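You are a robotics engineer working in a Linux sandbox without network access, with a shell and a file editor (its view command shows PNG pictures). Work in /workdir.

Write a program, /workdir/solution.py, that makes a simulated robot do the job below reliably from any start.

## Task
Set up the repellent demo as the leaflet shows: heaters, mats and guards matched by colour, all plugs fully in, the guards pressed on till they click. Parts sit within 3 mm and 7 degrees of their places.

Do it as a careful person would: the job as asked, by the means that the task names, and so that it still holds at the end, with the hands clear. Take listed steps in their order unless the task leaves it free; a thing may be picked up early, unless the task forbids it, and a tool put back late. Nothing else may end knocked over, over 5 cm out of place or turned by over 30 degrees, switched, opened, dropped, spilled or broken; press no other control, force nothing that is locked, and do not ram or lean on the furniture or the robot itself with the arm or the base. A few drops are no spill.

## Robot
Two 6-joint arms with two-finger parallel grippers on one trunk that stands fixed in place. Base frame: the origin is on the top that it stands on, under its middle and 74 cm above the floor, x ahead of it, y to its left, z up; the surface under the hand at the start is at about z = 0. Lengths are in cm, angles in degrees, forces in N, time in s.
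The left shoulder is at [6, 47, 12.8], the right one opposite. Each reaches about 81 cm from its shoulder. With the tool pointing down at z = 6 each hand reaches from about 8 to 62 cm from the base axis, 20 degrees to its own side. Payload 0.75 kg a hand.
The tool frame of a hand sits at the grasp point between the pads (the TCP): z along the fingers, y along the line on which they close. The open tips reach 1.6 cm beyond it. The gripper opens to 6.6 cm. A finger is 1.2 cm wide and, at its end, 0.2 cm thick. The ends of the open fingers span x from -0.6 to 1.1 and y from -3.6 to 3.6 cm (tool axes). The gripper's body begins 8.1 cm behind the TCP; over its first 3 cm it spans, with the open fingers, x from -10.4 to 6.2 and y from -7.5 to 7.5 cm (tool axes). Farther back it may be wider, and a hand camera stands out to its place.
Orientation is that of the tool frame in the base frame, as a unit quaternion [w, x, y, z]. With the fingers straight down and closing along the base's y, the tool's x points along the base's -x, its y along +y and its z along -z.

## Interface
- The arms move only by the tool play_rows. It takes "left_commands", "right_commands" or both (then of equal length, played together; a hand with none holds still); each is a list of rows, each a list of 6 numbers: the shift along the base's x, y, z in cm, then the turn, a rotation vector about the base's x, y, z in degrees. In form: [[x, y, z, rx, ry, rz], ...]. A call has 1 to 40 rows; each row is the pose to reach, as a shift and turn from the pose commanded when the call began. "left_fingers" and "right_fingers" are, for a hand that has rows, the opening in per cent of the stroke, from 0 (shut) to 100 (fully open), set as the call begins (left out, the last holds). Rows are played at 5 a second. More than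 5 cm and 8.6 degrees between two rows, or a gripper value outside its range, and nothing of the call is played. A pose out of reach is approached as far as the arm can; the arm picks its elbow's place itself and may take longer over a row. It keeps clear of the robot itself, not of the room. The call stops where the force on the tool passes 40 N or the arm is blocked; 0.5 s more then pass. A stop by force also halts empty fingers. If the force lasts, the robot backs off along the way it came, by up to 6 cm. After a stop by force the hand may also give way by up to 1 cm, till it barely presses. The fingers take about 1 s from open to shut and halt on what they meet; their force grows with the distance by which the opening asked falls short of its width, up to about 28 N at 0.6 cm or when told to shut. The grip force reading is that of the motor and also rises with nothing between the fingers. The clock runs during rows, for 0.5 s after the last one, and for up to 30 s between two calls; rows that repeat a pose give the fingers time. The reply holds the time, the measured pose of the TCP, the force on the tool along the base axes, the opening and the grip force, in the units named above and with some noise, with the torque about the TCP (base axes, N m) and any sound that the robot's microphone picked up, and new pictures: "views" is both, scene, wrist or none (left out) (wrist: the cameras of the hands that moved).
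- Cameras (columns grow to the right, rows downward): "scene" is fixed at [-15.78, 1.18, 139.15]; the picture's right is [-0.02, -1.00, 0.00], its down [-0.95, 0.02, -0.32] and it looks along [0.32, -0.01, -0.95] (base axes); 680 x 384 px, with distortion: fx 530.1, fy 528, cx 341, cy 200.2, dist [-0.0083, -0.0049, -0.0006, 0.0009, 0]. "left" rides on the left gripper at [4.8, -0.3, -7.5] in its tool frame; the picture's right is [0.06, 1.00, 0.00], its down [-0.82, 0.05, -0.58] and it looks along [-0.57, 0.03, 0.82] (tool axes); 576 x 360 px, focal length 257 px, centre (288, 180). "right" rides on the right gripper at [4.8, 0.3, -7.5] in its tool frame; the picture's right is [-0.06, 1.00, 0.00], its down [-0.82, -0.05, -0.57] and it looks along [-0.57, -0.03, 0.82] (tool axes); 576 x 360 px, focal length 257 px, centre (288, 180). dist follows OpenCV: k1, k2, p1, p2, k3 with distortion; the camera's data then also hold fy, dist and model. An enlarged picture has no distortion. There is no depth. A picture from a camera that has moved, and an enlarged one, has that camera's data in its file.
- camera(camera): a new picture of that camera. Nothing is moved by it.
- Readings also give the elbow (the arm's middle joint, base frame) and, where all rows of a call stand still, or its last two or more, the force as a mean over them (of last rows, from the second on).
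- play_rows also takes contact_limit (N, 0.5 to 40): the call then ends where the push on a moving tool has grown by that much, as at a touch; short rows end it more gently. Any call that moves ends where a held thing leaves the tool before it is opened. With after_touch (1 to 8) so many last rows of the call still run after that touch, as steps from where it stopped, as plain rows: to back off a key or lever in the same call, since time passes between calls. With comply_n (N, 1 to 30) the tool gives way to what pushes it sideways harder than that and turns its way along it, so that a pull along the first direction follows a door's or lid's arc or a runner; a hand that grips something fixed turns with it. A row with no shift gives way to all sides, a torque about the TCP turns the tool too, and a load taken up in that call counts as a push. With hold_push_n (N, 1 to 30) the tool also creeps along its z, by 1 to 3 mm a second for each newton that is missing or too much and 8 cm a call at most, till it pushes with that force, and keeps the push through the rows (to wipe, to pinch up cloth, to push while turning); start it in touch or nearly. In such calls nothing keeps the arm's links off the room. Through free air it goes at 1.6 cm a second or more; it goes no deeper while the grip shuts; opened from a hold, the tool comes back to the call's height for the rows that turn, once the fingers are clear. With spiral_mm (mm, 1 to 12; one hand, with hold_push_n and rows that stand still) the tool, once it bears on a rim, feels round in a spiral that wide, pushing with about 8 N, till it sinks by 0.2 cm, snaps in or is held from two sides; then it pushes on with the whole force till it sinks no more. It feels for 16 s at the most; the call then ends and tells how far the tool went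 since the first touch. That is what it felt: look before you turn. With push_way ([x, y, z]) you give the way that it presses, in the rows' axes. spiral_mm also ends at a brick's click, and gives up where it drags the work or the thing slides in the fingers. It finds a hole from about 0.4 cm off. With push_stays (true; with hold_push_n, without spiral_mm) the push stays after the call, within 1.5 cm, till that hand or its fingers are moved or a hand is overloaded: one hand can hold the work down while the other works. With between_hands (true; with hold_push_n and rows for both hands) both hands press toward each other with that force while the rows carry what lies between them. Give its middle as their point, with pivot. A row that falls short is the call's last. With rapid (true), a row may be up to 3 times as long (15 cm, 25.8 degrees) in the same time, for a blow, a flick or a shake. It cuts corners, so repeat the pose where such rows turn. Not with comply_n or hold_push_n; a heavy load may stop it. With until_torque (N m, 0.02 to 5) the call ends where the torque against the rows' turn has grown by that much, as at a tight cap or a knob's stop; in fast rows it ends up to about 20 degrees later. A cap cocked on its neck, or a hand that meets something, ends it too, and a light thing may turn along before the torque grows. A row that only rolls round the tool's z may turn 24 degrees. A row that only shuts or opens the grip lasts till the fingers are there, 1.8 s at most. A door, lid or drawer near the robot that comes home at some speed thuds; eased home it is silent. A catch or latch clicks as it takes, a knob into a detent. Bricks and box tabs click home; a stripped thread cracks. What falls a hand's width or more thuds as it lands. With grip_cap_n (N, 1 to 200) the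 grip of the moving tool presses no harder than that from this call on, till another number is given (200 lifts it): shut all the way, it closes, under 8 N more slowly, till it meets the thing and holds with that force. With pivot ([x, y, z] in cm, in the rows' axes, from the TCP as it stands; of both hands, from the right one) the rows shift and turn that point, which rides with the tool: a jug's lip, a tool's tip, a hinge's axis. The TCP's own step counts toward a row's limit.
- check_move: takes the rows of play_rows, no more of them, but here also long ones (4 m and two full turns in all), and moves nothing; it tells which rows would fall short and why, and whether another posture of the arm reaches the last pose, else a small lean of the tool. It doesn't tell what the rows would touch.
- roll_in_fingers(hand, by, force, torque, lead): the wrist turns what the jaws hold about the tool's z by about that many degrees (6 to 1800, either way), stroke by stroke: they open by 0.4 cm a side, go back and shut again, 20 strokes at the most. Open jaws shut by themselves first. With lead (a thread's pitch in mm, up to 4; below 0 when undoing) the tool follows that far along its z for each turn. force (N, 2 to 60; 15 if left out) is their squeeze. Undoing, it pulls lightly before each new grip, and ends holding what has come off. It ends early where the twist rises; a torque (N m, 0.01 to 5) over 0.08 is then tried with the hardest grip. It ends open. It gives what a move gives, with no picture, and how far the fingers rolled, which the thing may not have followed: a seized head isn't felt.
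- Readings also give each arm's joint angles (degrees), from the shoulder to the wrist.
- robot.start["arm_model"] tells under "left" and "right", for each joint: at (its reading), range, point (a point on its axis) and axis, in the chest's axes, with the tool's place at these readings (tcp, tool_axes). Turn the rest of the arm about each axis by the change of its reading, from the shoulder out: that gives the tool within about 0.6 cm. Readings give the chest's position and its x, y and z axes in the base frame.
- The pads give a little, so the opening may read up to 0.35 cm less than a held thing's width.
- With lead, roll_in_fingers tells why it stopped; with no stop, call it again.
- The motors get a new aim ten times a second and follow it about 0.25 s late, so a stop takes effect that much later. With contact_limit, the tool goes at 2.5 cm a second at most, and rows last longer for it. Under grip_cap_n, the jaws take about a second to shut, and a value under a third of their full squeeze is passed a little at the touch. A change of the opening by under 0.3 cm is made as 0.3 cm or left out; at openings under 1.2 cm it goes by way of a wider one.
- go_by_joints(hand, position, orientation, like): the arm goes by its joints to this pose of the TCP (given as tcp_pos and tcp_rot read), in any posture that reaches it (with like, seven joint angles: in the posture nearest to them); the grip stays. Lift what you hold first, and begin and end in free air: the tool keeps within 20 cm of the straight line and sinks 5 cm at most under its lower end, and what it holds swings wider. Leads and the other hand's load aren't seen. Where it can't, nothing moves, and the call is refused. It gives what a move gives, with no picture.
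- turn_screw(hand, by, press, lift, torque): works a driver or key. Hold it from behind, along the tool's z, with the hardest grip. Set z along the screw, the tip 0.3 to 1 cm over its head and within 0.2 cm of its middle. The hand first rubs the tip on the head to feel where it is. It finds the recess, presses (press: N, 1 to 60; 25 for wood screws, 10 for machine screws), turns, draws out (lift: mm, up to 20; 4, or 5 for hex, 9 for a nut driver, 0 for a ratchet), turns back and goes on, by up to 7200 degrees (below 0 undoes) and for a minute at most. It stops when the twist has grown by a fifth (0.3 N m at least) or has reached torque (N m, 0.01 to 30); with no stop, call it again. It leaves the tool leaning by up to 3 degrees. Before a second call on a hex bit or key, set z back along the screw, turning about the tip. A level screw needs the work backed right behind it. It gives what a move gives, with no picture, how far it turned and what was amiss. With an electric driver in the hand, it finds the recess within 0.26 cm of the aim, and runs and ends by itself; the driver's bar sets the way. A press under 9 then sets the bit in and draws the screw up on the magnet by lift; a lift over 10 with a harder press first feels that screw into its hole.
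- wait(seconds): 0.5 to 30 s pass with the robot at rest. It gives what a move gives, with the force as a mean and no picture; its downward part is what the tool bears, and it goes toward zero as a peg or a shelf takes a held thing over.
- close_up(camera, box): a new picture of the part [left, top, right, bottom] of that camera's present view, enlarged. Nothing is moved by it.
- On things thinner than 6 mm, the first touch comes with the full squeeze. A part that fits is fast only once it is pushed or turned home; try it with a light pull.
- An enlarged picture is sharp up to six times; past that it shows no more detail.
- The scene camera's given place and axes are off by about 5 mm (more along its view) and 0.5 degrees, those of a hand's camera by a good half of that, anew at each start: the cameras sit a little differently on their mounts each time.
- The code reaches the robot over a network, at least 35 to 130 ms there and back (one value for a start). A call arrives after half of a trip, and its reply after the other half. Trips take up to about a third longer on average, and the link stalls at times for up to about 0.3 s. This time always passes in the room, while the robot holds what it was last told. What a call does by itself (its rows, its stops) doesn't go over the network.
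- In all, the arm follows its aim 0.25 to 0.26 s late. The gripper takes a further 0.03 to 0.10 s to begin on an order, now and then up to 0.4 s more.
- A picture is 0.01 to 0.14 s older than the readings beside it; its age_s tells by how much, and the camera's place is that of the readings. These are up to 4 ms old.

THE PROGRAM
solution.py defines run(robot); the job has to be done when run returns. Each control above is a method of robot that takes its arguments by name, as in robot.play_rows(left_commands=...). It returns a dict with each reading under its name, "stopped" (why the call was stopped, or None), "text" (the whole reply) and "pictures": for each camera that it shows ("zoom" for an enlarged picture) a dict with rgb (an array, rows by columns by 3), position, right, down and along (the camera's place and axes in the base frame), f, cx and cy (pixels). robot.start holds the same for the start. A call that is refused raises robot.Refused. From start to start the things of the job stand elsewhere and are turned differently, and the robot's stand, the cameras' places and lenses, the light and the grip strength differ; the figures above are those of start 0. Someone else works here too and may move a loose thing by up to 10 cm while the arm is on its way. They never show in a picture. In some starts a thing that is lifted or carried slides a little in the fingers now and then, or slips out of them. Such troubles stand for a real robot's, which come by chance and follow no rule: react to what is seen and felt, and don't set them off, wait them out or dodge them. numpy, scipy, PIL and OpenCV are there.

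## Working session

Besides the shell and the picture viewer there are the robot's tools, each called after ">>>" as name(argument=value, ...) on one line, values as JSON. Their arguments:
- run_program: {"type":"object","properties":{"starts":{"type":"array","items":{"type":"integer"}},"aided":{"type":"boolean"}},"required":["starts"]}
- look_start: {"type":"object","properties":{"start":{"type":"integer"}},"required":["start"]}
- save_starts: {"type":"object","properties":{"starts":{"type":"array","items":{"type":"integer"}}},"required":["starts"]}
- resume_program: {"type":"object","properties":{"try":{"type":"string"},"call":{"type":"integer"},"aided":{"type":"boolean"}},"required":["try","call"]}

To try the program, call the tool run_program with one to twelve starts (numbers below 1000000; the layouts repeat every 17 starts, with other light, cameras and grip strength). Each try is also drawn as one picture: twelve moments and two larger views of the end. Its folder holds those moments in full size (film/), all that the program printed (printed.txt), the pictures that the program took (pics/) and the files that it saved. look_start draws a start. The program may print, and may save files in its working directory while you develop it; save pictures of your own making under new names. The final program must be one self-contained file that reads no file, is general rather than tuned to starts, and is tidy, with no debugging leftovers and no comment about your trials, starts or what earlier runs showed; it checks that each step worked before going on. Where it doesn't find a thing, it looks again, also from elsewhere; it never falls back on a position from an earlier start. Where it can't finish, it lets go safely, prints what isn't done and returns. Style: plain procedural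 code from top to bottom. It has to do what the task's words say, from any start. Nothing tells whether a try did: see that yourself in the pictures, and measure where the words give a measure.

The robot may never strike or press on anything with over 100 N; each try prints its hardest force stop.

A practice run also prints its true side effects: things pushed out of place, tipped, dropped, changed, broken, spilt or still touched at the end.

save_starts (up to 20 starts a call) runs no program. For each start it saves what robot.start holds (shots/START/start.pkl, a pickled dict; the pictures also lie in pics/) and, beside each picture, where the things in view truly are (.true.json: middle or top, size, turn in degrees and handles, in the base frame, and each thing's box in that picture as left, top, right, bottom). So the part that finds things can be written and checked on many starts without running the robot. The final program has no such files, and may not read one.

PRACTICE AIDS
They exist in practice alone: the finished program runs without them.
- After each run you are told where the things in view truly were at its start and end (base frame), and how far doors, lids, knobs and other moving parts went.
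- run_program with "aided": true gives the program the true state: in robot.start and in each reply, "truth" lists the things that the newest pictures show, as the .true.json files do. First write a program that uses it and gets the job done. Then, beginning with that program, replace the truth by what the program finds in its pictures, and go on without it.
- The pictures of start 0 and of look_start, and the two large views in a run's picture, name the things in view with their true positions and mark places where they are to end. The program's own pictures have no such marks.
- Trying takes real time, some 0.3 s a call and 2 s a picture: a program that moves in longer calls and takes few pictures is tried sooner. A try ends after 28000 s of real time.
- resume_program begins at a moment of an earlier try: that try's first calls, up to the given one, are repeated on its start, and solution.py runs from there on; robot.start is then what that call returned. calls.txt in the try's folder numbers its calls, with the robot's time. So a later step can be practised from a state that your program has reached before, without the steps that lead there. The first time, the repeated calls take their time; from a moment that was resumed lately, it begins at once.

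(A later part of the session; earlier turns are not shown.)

>>> run_program(starts=[84,85,86,87,88,89,90,91,92,93,94,95])

```text
start 84: the program ran to its end; ended at 1737 s after 1051 calls; force stops 0; side effects: none; picture: runs/036_start84/film.png
truly, at the start (base frame, cm): lemon repellent mat middle [33.4, -35.8, 3.3], turned -108.0 degrees; iris repellent mat middle [36.8, -25.4, 3.3], turned -108.0 degrees; rose repellent mat middle [35.1, -30.6, 3.3], turned -108.0 degrees; scent card middle [41.1, -32.6, 6.7], turned -108.0 degrees; lemon heater middle [30.7, 20.8, 2.6], turned -94.0 degrees; lemon guard middle [10.1, -29.6, 0.9], turned 133.0 degrees; iris heater middle [25.5, 48.1, 2.2], turned -41.0 degrees; iris guard middle [18.5, -31.8, 0.9], turned 94.0 degrees; rose heater middle [14.7, 26.4, 2.2], turned -142.0 degrees; rose guard middle [7.7, -17.8, 0.9], turned -135.0 degrees; socket cover middle [40.4, 36.4, 2.5], turned -29.0 degrees; plug holder middle [32.0, 30.0, 1.2], turned -90.0 degrees; leaflet middle [62.3, 3.1, 13.3], turned -90.0 degrees; mat holder middle [37.8, -31.5, 1.3], turned -108.0 degrees
truly, at the end (base frame, cm): lemon repellent mat middle [32.0, 11.7, 8.2], turned -90.0 degrees; scent card middle [38.4, 0.0, 7.1], turned -90.0 degrees; lemon heater middle [32.0, 11.7, 5.5], turned 90.0 degrees; lemon guard middle [32.0, 11.7, 9.1], turned 90.0 degrees; iris heater middle [32.0, 3.9, 5.5], turned -90.0 degrees; iris guard middle [32.0, 3.9, 9.1], turned 91.0 degrees; rose heater middle [32.0, -11.7, 5.5], turned 90.0 degrees; rose guard middle [32.0, -11.7, 9.1], turned 90.0 degrees; socket cover middle [32.0, -3.9, 4.4], turned 90.0 degrees; plug holder middle [31.9, 30.0, 1.2], turned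 -89.0 degrees
The demo is set up.

start 85: the program ran to its end; ended at 2151 s after 1038 calls; force stops 0; side effects: none; picture: runs/036_start85/film.png
truly, at the start (base frame, cm): lemon repellent mat middle [35.2, -37.6, 3.3], turned -80.0 degrees; iris repellent mat middle [33.3, -26.8, 3.3], turned -80.0 degrees; rose repellent mat middle [34.2, -32.2, 3.3], turned -80.0 degrees; scent card middle [40.5, -31.1, 6.7], turned -80.0 degrees; lemon heater middle [19.9, 18.0, 2.2], turned -177.0 degrees; lemon guard middle [24.7, -22.5, 0.9], turned -27.0 degrees; iris heater middle [48.1, 21.8, 2.2], turned -177.0 degrees; iris guard middle [6.6, -28.7, 0.9], turned 64.0 degrees; rose heater middle [21.5, 35.7, 2.2], turned 20.0 degrees; rose guard middle [7.5, -18.0, 0.9], turned -10.0 degrees; socket cover middle [46.9, -3.3, 1.8], turned -2.0 degrees; mat holder middle [37.0, -31.7, 1.3], turned -80.0 degrees; plug holder middle [32.0, 30.0, 1.2], turned -90.0 degrees; leaflet middle [64.9, -3.6, 13.3], turned -92.0 degrees
truly, at the end (base frame, cm): lemon repellent mat middle [32.0, 11.7, 8.2], turned -90.0 degrees; iris repellent mat middle [32.0, 4.3, 9.2], turned 91.0 degrees; rose repellent mat middle [34.2, -32.2, 3.3], turned -80.0 degrees; scent card middle [40.4, -31.1, 6.7], turned -80.0 degrees; lemon heater middle [32.0, 11.7, 5.5], turned 90.0 degrees; lemon guard middle [24.7, -22.5, 0.9], turned -27.0 degrees; iris heater middle [32.0, 3.9, 5.5], turned 90.0 degrees; iris guard middle [6.6, -28.7, 0.9], turned 64.0 degrees; rose heater middle [32.0, -11.7, 5.5], turned -90.0 degrees; rose guard middle [7.5, -18.0, 0.9], turned -10.0 degrees; socket cover middle [32.0, -3.9, 4.4], turned 91.0 degrees; plug holder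 middle [32.0, 30.0, 1.2], turned -90.0 degrees
Trouble: the left arm was stopped: stopped in row 1 (right hand): the held thing left the tool; the commanded pose is now the measured one.
Trouble: the iris mat was not found.
Trouble: the iris mat was not found.
Trouble: the iris mat was not found.
Trouble: the iris mat was not found.
Trouble: the iris mat was not found.
Trouble: the iris mat was not found.
Not in place: iris mat, rose mat, lemon guard, iris guard, rose guard, card.

start 86: the program ran to its end; ended at 2329 s after 1193 calls; force stops 0; side effects: none; picture: runs/036_start86/film.png
truly, at the start (base frame, cm): lemon repellent mat middle [31.3, -26.0, 3.3], turned -128.0 degrees; iris repellent mat middle [38.1, -17.4, 3.3], turned -128.0 degrees; rose repellent mat middle [34.7, -21.7, 3.3], turned -128.0 degrees; scent card middle [39.7, -25.6, 6.7], turned -128.0 degrees; lemon heater middle [20.0, 25.7, 2.2], turned 68.0 degrees; lemon guard middle [10.6, -10.8, 0.9], turned 145.0 degrees; iris heater middle [47.0, 43.8, 2.2], turned 68.0 degrees; iris guard middle [11.5, -27.9, 0.9], turned 102.0 degrees; rose heater middle [25.3, 50.4, 2.2], turned 82.0 degrees; rose guard middle [16.7, -5.3, 0.9], turned -170.0 degrees; socket cover middle [26.8, 12.3, 2.6], turned 97.0 degrees; plug holder middle [32.0, 40.0, 1.2], turned -90.0 degrees; mat holder middle [36.9, -23.5, 1.3], turned -128.0 degrees
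truly, at the end (base frame, cm): lemon repellent mat middle [32.0, 21.7, 8.2], turned -90.0 degrees; iris repellent mat middle [32.0, -1.7, 8.2], turned 90.0 degrees; rose repellent mat middle [34.8, -21.8, 3.3], turned -128.0 degrees; scent card middle [39.7, -25.7, 6.7], turned -128.0 degrees; lemon heater middle [32.0, 21.7, 5.5], turned 90.0 degrees; lemon guard middle [10.6, -10.8, 0.9], turned 145.0 degrees; iris heater middle [32.0, 13.9, 5.5], turned 90.0 degrees; iris guard middle [11.5, -27.9, 0.9], turned 102.0 degrees; rose heater middle [32.0, -1.7, 5.5], turned -90.0 degrees; rose guard middle [16.7, -5.3, 0.9], turned -170.0 degrees; socket cover middle [32.0, 6.1, 4.4], turned 90.0 degrees; plug holder middle [32.0, 40.0, 1.2], turned -90.0 degrees
Trouble: the iris mat was not found.
Trouble: the iris mat was not found.
Trouble: the iris mat was not found.
Trouble: the iris mat was not found.
Trouble: the iris mat was not found.
Trouble: the iris mat was not found.
Trouble: the iris mat was not found.
Not in place: iris mat, rose mat, lemon guard, iris guard, rose guard, card.

start 87: the program ran to its end; ended at 1734 s after 1136 calls; force stops 0; side effects: none; picture: runs/036_start87/film.png
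truly, at the start (base frame, cm): lemon repellent mat middle [35.7, -50.2, 3.3], turned -113.0 degrees; iris repellent mat middle [40.0, -40.1, 3.3], turned -113.0 degrees; rose repellent mat middle [37.9, -45.2, 3.3], turned -113.0 degrees; scent card middle [43.7, -47.6, 6.7], turned -113.0 degrees; lemon heater middle [11.8, 2.7, 2.2], turned 71.0 degrees; lemon guard middle [26.4, -38.0, 1.5], turned -87.0 degrees; iris heater middle [53.2, 21.5, 2.2], turned -131.0 degrees; iris guard middle [26.7, -59.0, 0.9], turned -44.0 degrees; rose heater middle [37.8, 27.8, 2.2], turned 142.0 degrees; rose guard middle [9.6, -31.0, 0.9], turned -9.0 degrees; socket cover middle [26.2, -9.9, 2.6], turned -28.0 degrees; plug holder middle [32.0, 15.0, 1.2], turned -90.0 degrees; leaflet middle [56.1, -10.1, 13.3], turned -87.0 degrees; mat holder middle [40.5, -46.2, 1.3], turned -113.0 degrees
truly, at the end (base frame, cm): scent card middle [38.3, -15.0, 7.1], turned -90.0 degrees; lemon heater middle [32.0, -3.3, 5.5], turned -90.0 degrees; lemon guard middle [32.0, -3.3, 9.1], turned 90.0 degrees; iris heater middle [32.0, -11.1, 5.5], turned -90.0 degrees; iris guard middle [32.0, -11.1, 9.1], turned 90.0 degrees; rose heater middle [32.0, -26.7, 5.5], turned -90.0 degrees; rose guard middle [32.0, -26.7, 9.1], turned 90.0 degrees; socket cover middle [32.0, -18.9, 4.4], turned 90.0 degrees; leaflet middle [56.1, -10.1, 13.3], turned -87.0 degrees; plug holder middle [32.0, 15.0, 1.2], turned -90.0 degrees
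Trouble: the lemon heater is not where it was.
The demo is set up.

start 88: the program ran to its end; ended at 1908 s after 1147 calls; force stops 0; side effects: none; picture: runs/036_start88/film.png
truly, at the start (base frame, cm): lemon repellent mat middle [35.4, -45.4, 3.3], turned -106.0 degrees; iris repellent mat middle [38.5, -34.9, 3.3], turned -106.0 degrees; rose repellent mat middle [36.9, -40.2, 3.3], turned -106.0 degrees; scent card middle [43.0, -41.9, 6.7], turned -106.0 degrees; lemon heater middle [28.8, 15.6, 2.9], turned -174.0 degrees; lemon guard middle [27.0, -29.8, 0.9], turned -124.0 degrees; iris heater middle [53.2, 29.7, 2.2], turned 145.0 degrees; iris guard middle [8.3, -33.3, 0.9], turned 122.0 degrees; rose heater middle [18.3, 28.2, 2.2], turned 6.0 degrees; rose guard middle [12.1, -19.2, 0.9], turned 92.0 degrees; socket cover middle [39.3, 38.4, 1.8], turned -149.0 degrees; plug holder middle [32.0, 25.0, 1.2], turned -90.0 degrees; leaflet middle [66.7, -5.6, 13.3], turned -90.0 degrees; mat holder middle [39.6, -41.0, 1.3], turned -106.0 degrees
truly, at the end (base frame, cm): lemon repellent mat middle [32.0, 6.7, 8.2], turned -90.0 degrees; scent card middle [38.4, -5.0, 7.1], turned -90.0 degrees; lemon heater middle [32.0, 6.7, 5.5], turned 90.0 degrees; lemon guard middle [32.0, 6.7, 9.1], turned 91.0 degrees; iris heater middle [32.0, -1.1, 5.5], turned 90.0 degrees; iris guard middle [32.0, -1.1, 9.1], turned 90.0 degrees; rose heater middle [32.0, -16.7, 5.5], turned 90.0 degrees; rose guard middle [32.0, -16.7, 9.1], turned 91.0 degrees; socket cover middle [32.0, -8.9, 4.4], turned -90.0 degrees; plug holder middle [32.0, 25.1, 1.2], turned -90.0 degrees
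Trouble: the cover is not where it was.
The demo is set up.

start 89: the program ran to its end; ended at 1804 s after 1220 calls; force stops 0; side effects: none; picture: runs/036_start89/film.png
truly, at the start (base frame, cm): lemon repellent mat middle [29.1, -50.2, 3.3], turned -107.0 degrees; iris repellent mat middle [32.3, -39.7, 3.3], turned -107.0 degrees; rose repellent mat middle [30.7, -44.9, 3.3], turned -107.0 degrees; scent card middle [36.7, -46.7, 6.7], turned -107.0 degrees; lemon heater middle [8.2, 10.6, 2.2], turned 60.0 degrees; lemon guard middle [8.0, -30.7, 0.9], turned 163.0 degrees; iris heater middle [43.9, 33.5, 2.2], turned -166.0 degrees; iris guard middle [18.9, -47.5, 0.9], turned -104.0 degrees; rose heater middle [9.7, 28.6, 2.2], turned 172.0 degrees; rose guard middle [13.9, -20.6, 0.9], turned 124.0 degrees; socket cover middle [39.1, -15.0, 1.8], turned -45.0 degrees; plug holder middle [27.0, 20.0, 1.2], turned -90.0 degrees; leaflet middle [57.2, -17.6, 13.3], turned -91.0 degrees; mat holder middle [33.4, -45.7, 1.3], turned -107.0 degrees
truly, at the end (base frame, cm): lemon repellent mat middle [27.0, 1.7, 8.2], turned 90.0 degrees; scent card middle [33.2, -10.0, 7.1], turned -90.0 degrees; lemon heater middle [27.0, 1.7, 5.5], turned 90.0 degrees; lemon guard middle [27.0, 1.7, 9.1], turned 90.0 degrees; iris heater middle [27.0, -6.1, 5.5], turned 90.0 degrees; iris guard middle [27.0, -6.1, 9.1], turned 90.0 degrees; rose heater middle [27.0, -21.7, 5.5], turned 90.0 degrees; rose guard middle [27.0, -21.7, 9.1], turned 90.0 degrees; socket cover middle [27.0, -13.9, 4.4], turned -90.0 degrees; plug holder middle [27.0, 20.0, 1.2], turned -90.0 degrees
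The demo is set up.

start 90: the program ran to its end; ended at 1662 s after 1066 calls; force stops 0; side effects: none; picture: runs/036_start90/film.png
truly, at the start (base frame, cm): lemon repellent mat middle [40.3, -40.3, 3.3], turned -85.0 degrees; iris repellent mat middle [39.3, -29.4, 3.3], turned -85.0 degrees; rose repellent mat middle [39.8, -34.9, 3.3], turned -85.0 degrees; scent card middle [46.1, -34.3, 6.7], turned -85.0 degrees; lemon heater middle [16.0, 23.2, 2.2], turned -91.0 degrees; lemon guard middle [10.2, -21.4, 0.9], turned -47.0 degrees; iris heater middle [44.8, 18.3, 2.2], turned -149.0 degrees; iris guard middle [19.6, -31.4, 0.9], turned -180.0 degrees; rose heater middle [27.5, 34.5, 3.7], turned -90.0 degrees; rose guard middle [19.4, -6.6, 0.9], turned -32.0 degrees; plug holder middle [32.0, 30.0, 1.2], turned -90.0 degrees; leaflet middle [65.2, 3.4, 13.3], turned -104.0 degrees; mat holder middle [42.6, -34.6, 1.3], turned -85.0 degrees
truly, at the end (base frame, cm): lemon repellent mat middle [32.0, 11.7, 8.2], turned -90.0 degrees; scent card middle [38.2, 0.0, 7.1], turned -90.0 degrees; lemon heater middle [32.0, 11.7, 5.5], turned 90.0 degrees; lemon guard middle [32.0, 11.7, 9.1], turned 90.0 degrees; iris heater middle [32.0, 3.9, 5.5], turned 90.0 degrees; iris guard middle [32.0, 3.9, 9.1], turned 90.0 degrees; rose heater middle [32.0, -11.7, 5.5], turned 90.0 degrees; rose guard middle [32.0, -11.7, 9.1], turned 91.0 degrees; socket cover middle [32.0, -3.9, 4.4], turned -90.0 degrees; plug holder middle [32.0, 30.0, 1.2], turned -90.0 degrees
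Trouble: the lemon heater is not where it was.
Trouble: the right arm has no free way.
The demo is set up.

start 91: the program ran to its end; ended at 1773 s after 1106 calls; force stops 0; side effects: none; picture: runs/036_start91/film.png
truly, at the start (base frame, cm): lemon repellent mat middle [42.9, -40.0, 3.3], turned -71.0 degrees; iris repellent mat middle [39.5, -29.6, 3.3], turned -71.0 degrees; rose repellent mat middle [41.2, -34.8, 3.3], turned -71.0 degrees; scent card middle [47.2, -32.8, 6.7], turned -71.0 degrees; lemon heater middle [13.7, 11.7, 2.2], turned 114.0 degrees; lemon guard middle [10.8, -30.7, 0.9], turned -107.0 degrees; iris heater middle [44.3, 19.9, 2.2], turned -161.0 degrees; iris guard middle [17.7, -31.3, 0.9], turned 174.0 degrees; rose heater middle [21.1, 34.9, 2.2], turned 136.0 degrees; rose guard middle [15.4, -19.9, 0.9], turned -6.0 degrees; socket cover middle [52.4, 33.5, 1.8], turned 123.0 degrees; plug holder middle [32.0, 30.0, 1.2], turned -90.0 degrees; mat holder middle [43.9, -33.9, 1.3], turned -71.0 degrees; leaflet middle [65.7, -3.2, 13.3], turned -93.0 degrees
truly, at the end (base frame, cm): lemon repellent mat middle [32.0, 11.7, 8.2], turned -90.0 degrees; scent card middle [38.2, 0.0, 7.1], turned -90.0 degrees; lemon heater middle [32.0, 11.7, 5.5], turned -90.0 degrees; lemon guard middle [32.0, 11.7, 9.1], turned 90.0 degrees; iris heater middle [32.0, 3.9, 5.5], turned 90.0 degrees; iris guard middle [32.0, 3.9, 9.1], turned 90.0 degrees; rose heater middle [32.0, -11.7, 5.5], turned -90.0 degrees; rose guard middle [32.0, -11.7, 9.1], turned 90.0 degrees; socket cover middle [32.0, -3.9, 4.4], turned 90.0 degrees; plug holder middle [32.0, 30.0, 1.2], turned -90.0 degrees; mat holder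 middle [43.2, -34.2, 1.3], turned -71.0 degrees
The demo is set up.

start 92: the program ran to its end; ended at 1856 s after 1136 calls; force stops 0; side effects: none; picture: runs/036_start92/film.png
truly, at the start (base frame, cm): lemon repellent mat middle [42.2, -49.7, 3.3], turned -78.0 degrees; iris repellent mat middle [39.9, -38.9, 3.3], turned -78.0 degrees; rose repellent mat middle [41.0, -44.3, 3.3], turned -78.0 degrees; scent card middle [47.2, -43.0, 6.7], turned -78.0 degrees; lemon heater middle [14.0, 11.3, 2.2], turned -144.0 degrees; lemon guard middle [26.3, -41.0, 0.9], turned 90.0 degrees; iris heater middle [40.4, 26.6, 3.7], turned -103.0 degrees; iris guard middle [20.6, -52.2, 0.9], turned 47.0 degrees; rose heater middle [17.4, 25.4, 2.2], turned -93.0 degrees; rose guard middle [31.9, -35.5, 0.9], turned 37.0 degrees; socket cover middle [45.2, -7.4, 1.8], turned 117.0 degrees; plug holder middle [35.0, 23.3, 1.2], turned -103.0 degrees; mat holder middle [43.8, -43.7, 1.3], turned -78.0 degrees; leaflet middle [63.3, 2.4, 13.3], turned -80.0 degrees
truly, at the end (base frame, cm): scent card middle [38.3, -10.0, 7.1], turned -90.0 degrees; lemon heater middle [32.0, 1.7, 5.5], turned 90.0 degrees; lemon guard middle [32.0, 1.7, 9.1], turned 90.0 degrees; iris heater middle [32.0, -6.1, 5.5], turned 90.0 degrees; iris guard middle [32.0, -6.1, 9.1], turned 90.0 degrees; rose heater middle [32.0, -21.7, 5.5], turned -91.0 degrees; rose guard middle [32.0, -21.7, 9.1], turned 90.0 degrees; socket cover middle [32.0, -13.9, 4.4], turned -90.0 degrees
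Trouble: the iris guard is not where it was.
The demo is set up.

start 93: the program ran to its end; ended at 1702 s after 1114 calls; force stops 0; side effects: none; picture: runs/036_start93/film.png
truly, at the start (base frame, cm): lemon repellent mat middle [37.4, -41.8, 3.3], turned -59.0 degrees; iris repellent mat middle [31.7, -32.4, 3.3], turned -59.0 degrees; rose repellent mat middle [34.5, -37.1, 3.3], turned -59.0 degrees; scent card middle [39.9, -33.8, 6.7], turned -59.0 degrees; lemon heater middle [14.4, 22.5, 2.2], turned 144.0 degrees; lemon guard middle [12.6, -32.0, 0.9], turned 154.0 degrees; iris heater middle [42.2, 43.1, 2.2], turned -30.0 degrees; iris guard middle [20.0, -30.8, 0.9], turned -175.0 degrees; rose heater middle [17.0, 32.1, 2.2], turned 28.0 degrees; rose guard middle [19.6, -13.6, 0.9], turned -42.0 degrees; socket cover middle [17.8, 12.1, 1.8], turned 165.0 degrees; plug holder middle [32.0, 30.0, 1.2], turned -90.0 degrees; leaflet middle [60.0, -1.6, 13.3], turned -90.0 degrees; mat holder middle [36.9, -35.6, 1.3], turned -59.0 degrees
truly, at the end (base frame, cm): lemon repellent mat middle [32.0, 11.7, 8.2], turned -90.0 degrees; scent card middle [38.4, 0.0, 7.1], turned -90.0 degrees; lemon heater middle [32.0, 11.7, 5.5], turned 90.0 degrees; lemon guard middle [32.0, 11.7, 9.1], turned 90.0 degrees; iris heater middle [32.0, 3.9, 5.5], turned 90.0 degrees; iris guard middle [32.0, 3.9, 9.1], turned 90.0 degrees; rose heater middle [32.0, -11.7, 5.5], turned 90.0 degrees; rose guard middle [32.0, -11.7, 9.1], turned 90.0 degrees; socket cover middle [32.0, -3.9, 4.4], turned -90.0 degrees; plug holder middle [32.0, 30.0, 1.2], turned -90.0 degrees
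The demo is set up.

start 94: the program ran to its end; ended at 1694 s after 1044 calls; force stops 0; side effects: none; picture: runs/036_start94/film.png
truly, at the start (base frame, cm): lemon repellent mat middle [33.4, -44.8, 3.3], turned -76.0 degrees; iris repellent mat middle [30.8, -34.1, 3.3], turned -76.0 degrees; rose repellent mat middle [32.1, -39.5, 3.3], turned -76.0 degrees; scent card middle [38.3, -38.0, 6.7], turned -76.0 degrees; lemon heater middle [11.9, 19.9, 3.7], turned -94.0 degrees; lemon guard middle [6.4, -30.4, 0.9], turned 105.0 degrees; iris heater middle [41.9, 24.7, 2.2], turned -117.0 degrees; iris guard middle [23.9, -35.9, 0.9], turned 172.0 degrees; rose heater middle [30.1, 43.7, 2.2], turned -17.0 degrees; rose guard middle [19.4, -27.8, 0.9], turned 163.0 degrees; socket cover middle [40.9, 2.0, 1.8], turned 93.0 degrees; plug holder middle [20.1, 21.4, 1.2], turned -70.0 degrees; mat holder middle [34.9, -38.8, 1.3], turned -76.0 degrees; leaflet middle [60.8, -3.5, 13.3], turned -105.0 degrees
truly, at the end (base frame, cm): lemon repellent mat middle [27.0, 6.7, 8.2], turned -90.0 degrees; scent card middle [33.3, -5.0, 7.1], turned -90.0 degrees; lemon heater middle [27.0, 6.7, 5.5], turned -90.0 degrees; lemon guard middle [27.0, 6.7, 9.1], turned 90.0 degrees; iris heater middle [27.0, -1.1, 5.5], turned 90.0 degrees; iris guard middle [27.0, -1.1, 9.1], turned 90.0 degrees; rose heater middle [27.0, -16.7, 5.5], turned -90.0 degrees; rose guard middle [27.0, -16.7, 9.1], turned 90.0 degrees; socket cover middle [27.0, -8.9, 4.4], turned 90.0 degrees; plug holder middle [20.1, 21.4, 1.2], turned -70.0 degrees
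The demo is set up.

start 95: the program ran to its end; ended at 1587 s after 975 calls; force stops 0; side effects: none; picture: runs/036_start95/film.png
truly, at the start (base frame, cm): lemon repellent mat middle [40.3, -34.0, 3.3], turned -78.0 degrees; iris repellent mat middle [37.9, -23.3, 3.3], turned -78.0 degrees; rose repellent mat middle [39.1, -28.6, 3.3], turned -78.0 degrees; scent card middle [45.2, -27.3, 6.7], turned -78.0 degrees; lemon heater middle [18.4, 21.8, 2.2], turned -53.0 degrees; lemon guard middle [22.8, -26.2, 0.9], turned -11.0 degrees; iris heater middle [54.5, 22.1, 2.2], turned -81.0 degrees; iris guard middle [11.3, -27.7, 0.9], turned 23.0 degrees; rose heater middle [24.4, 46.8, 2.2], turned 86.0 degrees; rose guard middle [8.2, -18.7, 0.9], turned 156.0 degrees; socket cover middle [47.6, 1.2, 1.8], turned -97.0 degrees; plug holder middle [32.0, 30.0, 1.2], turned -90.0 degrees; mat holder middle [41.8, -28.0, 1.3], turned -78.0 degrees; leaflet middle [63.7, -6.2, 13.3], turned -97.0 degrees
truly, at the end (base frame, cm): lemon repellent mat middle [32.0, 11.7, 8.2], turned -90.0 degrees; iris repellent mat middle [32.0, 3.9, 8.2], turned 90.0 degrees; scent card middle [38.0, 0.0, 7.1], turned -90.0 degrees; lemon heater middle [32.0, 11.7, 5.5], turned 90.0 degrees; lemon guard middle [32.0, 11.7, 9.1], turned -90.0 degrees; iris heater middle [32.0, 3.9, 5.5], turned 90.0 degrees; iris guard middle [32.0, 3.9, 9.1], turned 90.0 degrees; rose heater middle [32.0, -11.7, 5.5], turned 90.0 degrees; rose guard middle [32.0, -11.7, 9.1], turned 90.0 degrees; socket cover middle [32.0, -3.9, 4.4], turned -90.0 degrees; plug holder middle [32.0, 30.0, 1.2], turned -90.0 degrees; mat holder middle [41.9, -28.0, 1.3], turned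 -77.0 degrees
The demo is set up.
```

```bash
cd /workdir; ls runs/036_start86 ; ls runs/036_start86/pics | grep png | wc -l; ls runs/036_start86/pics | grep png | sed -n '95,135p' | tr '\n' ' '; echo; grep -n "left the tool" runs/036_start85/calls.txt | head; sed -n 1,3p runs/036_start85/calls.txt | cut -c1-300; ls runs/036_start85/pics | grep png | sed -n '85,125p' | tr '\n' ' '
```

```text
calls.txt
film
film.png
pics
printed.txt
solution.py
327
1144_left.png 1147_left.png 114_zoom.png 1150_left.png 1153_left.png 1157_right.png 1160_right.png 1163_right.png 1166_right.png 1170_right.png 1172_zoom.png 1173_zoom.png 1174_zoom.png 1175_zoom.png 1176_zoom.png 1177_zoom.png 1180_left.png 1183_left.png 1186_left.png 1189_left.png 1192_left.png 1196_right.png 1199_right.png 119_zoom.png 1202_right.png 1205_right.png 1208_right.png 1210_zoom.png 1211_zoom.png 1212_zoom.png 1213_zoom.png 1214_zoom.png 1215_zoom.png 1219_left.png 1222_left.png 1225_left.png 1228_left.png 122_zoom.png 1231_left.png 1235_right.png 1238_right.png 
1 4.9 s play_rows
2 10.0 s play_rows
3 10.0 s camera
184_zoom.png 198_zoom.png 201_zoom.png 207_zoom.png 210_zoom.png 229_zoom.png 233_zoom.png 236_zoom.png 267_zoom.png 269_zoom.png 281_zoom.png 284_zoom.png 289_zoom.png 292_zoom.png 321_zoom.png 324_zoom.png 329_zoom.png 332_zoom.png 344_zoom.png 348_zoom.png 351_zoom.png 376_zoom.png 379_zoom.png 390_zoom.png 393_zoom.png 398_zoom.png 401_zoom.png 436_zoom.png 439_zoom.png 444_zoom.png 447_zoom.png 460_zoom.png 463_zoom.png 467_zoom.png 496_zoom.png 498_zoom.png 509_zoom.png 512_zoom.png 516_zoom.png 519_zoom.png 532_zoom.png 
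```

View /workdir/runs/036_start86/film.png

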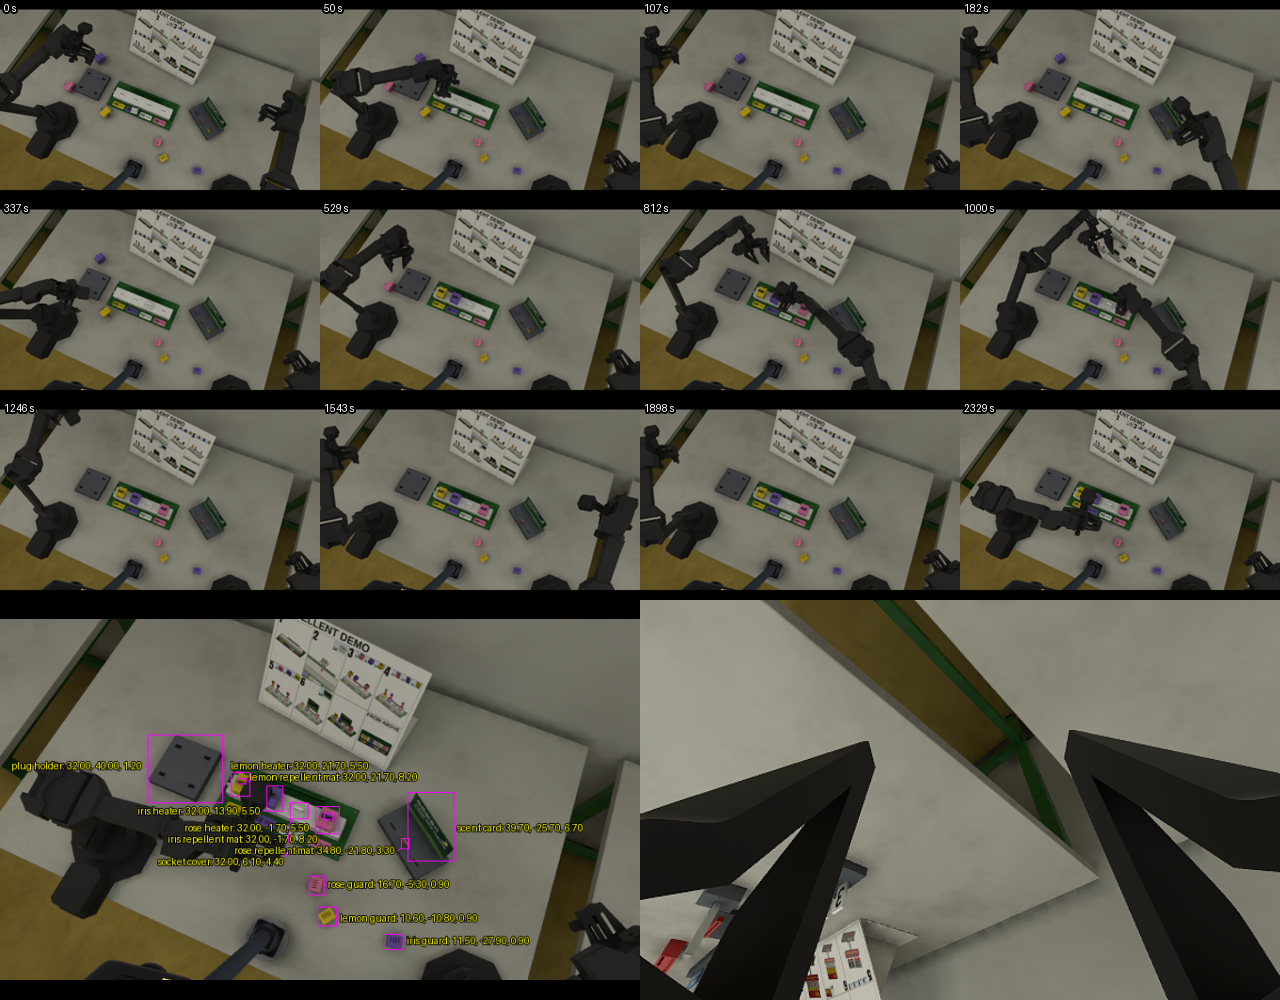

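```bash
cd /workdir && ls runs/036_start86/pics | grep png | sort -n | awk -F_ '$1>700 && $1<960' | tr '\n' ' '; echo; ls runs/036_start85/pics | grep png | sort -n | awk -F_ '$1>480 && $1<640' | tr '\n' ' '; cat mont.py | head -20; ./build exp/none.py
```

```text
702_left.png 705_left.png 709_left.png 712_left.png 715_left.png 719_right.png 722_right.png 725_right.png 728_right.png 731_right.png 733_zoom.png 734_zoom.png 735_zoom.png 736_zoom.png 737_zoom.png 738_zoom.png 742_left.png 745_left.png 748_left.png 752_left.png 755_left.png 759_right.png 762_right.png 767_right.png 771_right.png 775_right.png 777_zoom.png 778_zoom.png 779_zoom.png 780_zoom.png 781_zoom.png 782_zoom.png 785_left.png 788_left.png 791_left.png 795_left.png 798_left.png 802_right.png 805_right.png 808_right.png 811_right.png 814_right.png 816_zoom.png 817_zoom.png 818_zoom.png 819_zoom.png 820_zoom.png 821_zoom.png 825_left.png 828_left.png 831_left.png 834_left.png 837_left.png 841_right.png 844_right.png 847_right.png 850_right.png 853_right.png 856_zoom.png 857_zoom.png 858_zoom.png 859_zoom.png 860_zoom.png 861_zoom.png 864_left.png 867_left.png 870_left.png 873_left.png 876_left.png 880_right.png 883_right.png 886_right.png 890_right.png 894_right.png 896_zoom.png 897_zoom.png 898_zoom.png 899_zoom.png 900_zoom.png 901_zoom.png 904_left.png 907_left.png 910_left.png 913_left.png 916_left.png 920_right.png 924_right.png 927_right.png 930_right.png 933_right.png 935_zoom.png 936_zoom.png 937_zoom.png 938_zoom.png 939_zoom.png 940_zoom.png 943_left.png 946_left.png 949_left.png 952_left.png 955_left.png 959_right.png 
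496_zoom.png 498_zoom.png 509_zoom.png 512_zoom.png 516_zoom.png 519_zoom.png 532_zoom.png 535_zoom.png 538_zoom.png 574_zoom.png 576_zoom.png 582_zoom.png 584_zoom.png 589_zoom.png 592_zoom.png 596_zoom.png 599_zoom.png 621_zoom.png 627_left.png 631_left.png 634_left.png 637_left.png import sys, cv2, numpy as np, os
def mont(files, cols, out, w=None, gain=1.0):
    ims=[cv2.imread(f) if isinstance(f,str) else f for f in files]
    W=w or max(i.shape[1] for i in ims)
    ims=[cv2.resize(i,(W,int(i.shape[0]*W/i.shape[1])),interpolation=cv2.INTER_AREA) for i in ims]
    H=max(i.shape[0] for i in ims)
    o=[]
    for f,i in zip(files,ims):
        c=np.zeros((H,W,3),np.uint8); c[:i.shape[0]]=np.clip(i*gain,0,255)
        if isinstance(f,str): cv2.putText(c,os.path.basename(f)[:-4],(3,14),0,.5,(0,255,255),1)
        o.append(c)
    while len(o)%cols: o.append(np.zeros_like(o[0]))
    cv2.imwrite(out,np.vstack([np.hstack(o[k:k+cols]) for k in range(0,len(o),cols)]))
if __name__=='__main__':
    mont(sys.argv[3:],int(sys.argv[1]),'/workdir/tmp/a.png',int(sys.argv[2]))
def plot(series,W=600,H=170,line=True):
    im=np.full((H,W,3),255,np.uint8); xs=np.concatenate([s[0] for s in series]); ys=np.concatenate([s[1] for s in series])
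    f=lambda x,y:(int(50+(x-xs.min())/(np.ptp(xs)+1e-9)*(W-60)),int(H-15-(y-ys.min())/(np.ptp(ys)+1e-9)*(H-25)))
    for (x,y),c in zip(series,[(200,0,0),(0,0,220),(0,150,0),(0,0,0)]):
        p=[f(a,b) for a,b in zip(x,y)]
1970 solution.py
```

>>> run_program(starts=[85,86])

```text
start 85: the program ran to its end; ended at 1765 s after 1122 calls; force stops 0; side effects: none; picture: runs/037_start85/film.png
truly, at the start (base frame, cm): lemon repellent mat middle [35.2, -37.6, 3.3], turned -80.0 degrees; iris repellent mat middle [33.3, -26.8, 3.3], turned -80.0 degrees; rose repellent mat middle [34.2, -32.2, 3.3], turned -80.0 degrees; scent card middle [40.5, -31.1, 6.7], turned -80.0 degrees; lemon heater middle [19.9, 18.0, 2.2], turned -177.0 degrees; lemon guard middle [24.7, -22.5, 0.9], turned -27.0 degrees; iris heater middle [48.1, 21.8, 2.2], turned -177.0 degrees; iris guard middle [6.6, -28.7, 0.9], turned 64.0 degrees; rose heater middle [21.5, 35.7, 2.2], turned 20.0 degrees; rose guard middle [7.5, -18.0, 0.9], turned -10.0 degrees; socket cover middle [46.9, -3.3, 1.8], turned -2.0 degrees; mat holder middle [37.0, -31.7, 1.3], turned -80.0 degrees; plug holder middle [32.0, 30.0, 1.2], turned -90.0 degrees; leaflet middle [64.9, -3.6, 13.3], turned -92.0 degrees
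truly, at the end (base frame, cm): scent card middle [38.4, 0.0, 7.1], turned -90.0 degrees; lemon heater middle [32.0, 11.7, 5.5], turned 90.0 degrees; lemon guard middle [32.0, 11.7, 9.1], turned 90.0 degrees; iris heater middle [32.0, 3.9, 5.5], turned 90.0 degrees; iris guard middle [32.0, 3.9, 9.1], turned 90.0 degrees; rose heater middle [32.0, -11.7, 5.5], turned -90.0 degrees; rose guard middle [32.0, -11.7, 9.1], turned 90.0 degrees; socket cover middle [32.0, -3.9, 4.4], turned 90.0 degrees; plug holder middle [32.0, 30.0, 1.2], turned -90.0 degrees; mat holder middle [36.9, -31.7, 1.3], turned -81.0 degrees
The demo is set up.

start 86: the program ran to its end; ended at 2353 s after 1187 calls; force stops 0; side effects: none; picture: runs/037_start86/film.png
truly, at the start (base frame, cm): lemon repellent mat middle [31.3, -26.0, 3.3], turned -128.0 degrees; iris repellent mat middle [38.1, -17.4, 3.3], turned -128.0 degrees; rose repellent mat middle [34.7, -21.7, 3.3], turned -128.0 degrees; scent card middle [39.7, -25.6, 6.7], turned -128.0 degrees; lemon heater middle [20.0, 25.7, 2.2], turned 68.0 degrees; lemon guard middle [10.6, -10.8, 0.9], turned 145.0 degrees; iris heater middle [47.0, 43.8, 2.2], turned 68.0 degrees; iris guard middle [11.5, -27.9, 0.9], turned 102.0 degrees; rose heater middle [25.3, 50.4, 2.2], turned 82.0 degrees; rose guard middle [16.7, -5.3, 0.9], turned -170.0 degrees; socket cover middle [26.8, 12.3, 2.6], turned 97.0 degrees; plug holder middle [32.0, 40.0, 1.2], turned -90.0 degrees; mat holder middle [36.9, -23.5, 1.3], turned -128.0 degrees
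truly, at the end (base frame, cm): lemon repellent mat middle [32.0, 21.7, 8.2], turned -90.0 degrees; iris repellent mat middle [32.0, -1.7, 8.2], turned 90.0 degrees; rose repellent mat middle [34.7, -21.7, 3.3], turned -128.0 degrees; scent card middle [39.7, -25.6, 6.7], turned -128.0 degrees; lemon heater middle [32.0, 21.7, 5.5], turned 90.0 degrees; lemon guard middle [10.6, -10.8, 0.9], turned 145.0 degrees; iris heater middle [32.0, 13.9, 5.5], turned 90.0 degrees; iris guard middle [11.5, -27.9, 0.9], turned 102.0 degrees; rose heater middle [32.0, -1.7, 5.5], turned -90.0 degrees; rose guard middle [16.7, -5.3, 0.9], turned -170.0 degrees; socket cover middle [32.0, 6.1, 4.4], turned 90.0 degrees; plug holder middle [32.0, 40.0, 1.2], turned -90.0 degrees
Trouble: the lemon heater is not where it was.
Trouble: the iris mat was not found.
Trouble: the iris mat was not found.
Trouble: the iris mat was not found.
Trouble: the iris mat was not found.
Trouble: the iris mat was not found.
Trouble: the iris mat was not found.
Trouble: the iris mat was not found.
Not in place: iris mat, rose mat, lemon guard, iris guard, rose guard, card.
```

```bash
cd /workdir; grep -n "mat" runs/037_start86/trace.txt | cut -c1-170 | head -30; awk '/plan iris mat/{f=1} f' runs/037_start86/trace.txt | grep -v lower | head -30 | cut -c1-170
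```

```text
178:[424]   inspect lemon mat [89, 90] 0.86 [ 31.49 -26.46   0.86] tilt 3
179:[424]  plan lemon mat right width 0.3 tilt 55 final False 7.4 call 424
218:[495]   inspect lemon mat [98] 0.87 [31.96 -1.55  9.48] tilt 178
219:[495]  plan lemon mat left width 0.3 tilt 10 final True 2.2 call 495
253:[562]   seated lemon mat 0.92 [-0.01  0.   -0.02  0.    0.44  0.01] False
254:[570]   inspect iris mat [108, 109] 0.88 [ 38.06 -17.39   4.44] tilt 179
255:[570]  plan iris mat right width 0.3 tilt 0 final False 8.2 call 570
294:[723] Trouble: the iris mat was not found.
295:[799] Trouble: the iris mat was not found.
296:[876] Trouble: the iris mat was not found.
297:[954] Trouble: the iris mat was not found.
298:[1030] Trouble: the iris mat was not found.
299:[1107] Trouble: the iris mat was not found.
300:[1184] Trouble: the iris mat was not found.
305:[1187]   review 341 lemon mat 0.33 0.1
306:[1187] Not in place: iris mat, rose mat, lemon guard, iris guard, rose guard, card.
[570]  plan iris mat right width 0.3 tilt 0 final False 8.2 call 570
[574]    confirm 110 0.89 [ 0.14 -0.07 -0.17  0.02  0.02 -0.68]
[577]    confirm 111 0.84 [ 0.02  0.02 -0.01  0.01  0.02 -0.1 ]
[588]    at grasp [-0.04  0.04  0.   -0.3   0.15 -0.29] [ 7.1  7.5 -0.9]
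[589]    closed 0.16 [-0.01  0.07 -0.03 -0.04  0.15 -0.45] [ 4.1  3.4 -0.7]
[592]    lifted 0.16 [-0.8 -1.4 -4.6]
[596]     host 112 0.82 208 [-0.22 -0.14 -0.08  0.11 -0.52 -0.13]
[596]     post 0.043 [-26.58   8.64  21.06]
[599]     host 113 0.93 550 [-0.17 -0.15 -0.09 -0.01  0.29 -0.08]
[599]     post 0.035 [24.12 21.71 13.11]
[603]     host 114 0.64 306 [-0.16  0.21  0.04  0.29  0.21 -0.22]
[603]     held 0.79 221 slid [-0.07 -0.03 -0.2  -0.06 -0.21 -0.08] off [ 0.4  -0.25  4.06  0.19  0.3  -0.3 ]
[635]     host 115 0.85 191 [-0.27 -0.16 -0.11  0.12 -0.46 -0.11]
[637]     host 116 0.64 268 [-0.19  0.2   0.03  0.32  0.17 -0.29]
[637]     held 0.86 50 slid [-0.07 -0.03  0.12 -0.01  0.06  0.05] off [ 0.02 -0.03 -0.03  0.87 -0.34 -0.31]
[638]      push 15 0.0 [-2.5 -5.3  6.3] None
[639]      push 15 -0.0 [-1.1 -3.4 10. ] None
[640]      push 15 -0.0 [ 5.3 10.2 21.1] None
[723] Trouble: the iris mat was not found.
[799] Trouble: the iris mat was not found.
[876] Trouble: the iris mat was not found.
[954] Trouble: the iris mat was not found.
[1030] Trouble: the iris mat was not found.
[1107] Trouble: the iris mat was not found.
[1184] Trouble: the iris mat was not found.
[1187]   review 341 cover 0.76 0.99
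[1187]   review 341 lemon heater 0.86 0.57
[1187]   review 341 iris heater 0.93 0.99
[1187]   review 341 rose heater 0.89 0.55
[1187]   review 341 lemon mat 0.33 0.1
```

```bash
cd /workdir/runs/036_start85/pics && python3 /workdir/mont.py 3 480 584_zoom.png 589_zoom.png 592_zoom.png 596_zoom.png 599_zoom.png 621_zoom.png 627_left.png 631_left.png 634_left.png; sed -n 595,626p ../calls.txt | tr '\n' ';'
```

```text
595 1036.2 s camera;596 1044.0 s play_rows;597 1045.1 s wait;598 1045.2 s camera;599 1051.6 s play_rows;600 1052.7 s wait;601 1052.8 s camera;602 1056.2 s play_rows;603 1057.3 s wait;604 1057.3 s camera;605 1063.4 s play_rows;606 1064.5 s wait;607 1064.6 s camera;608 1070.8 s play_rows;609 1070.9 s close_up;610 1071.0 s close_up;611 1071.1 s close_up;612 1071.2 s close_up;613 1071.3 s close_up;614 1071.5 s close_up;615 1092.8 s play_rows;616 1093.8 s wait;617 1093.9 s camera;618 1096.4 s play_rows;619 1097.5 s wait;620 1097.5 s camera;621 1104.0 s play_rows;622 1105.1 s wait;623 1105.2 s camera;624 1108.2 s play_rows;625 1109.3 s wait;626 1109.4 s camera;
```

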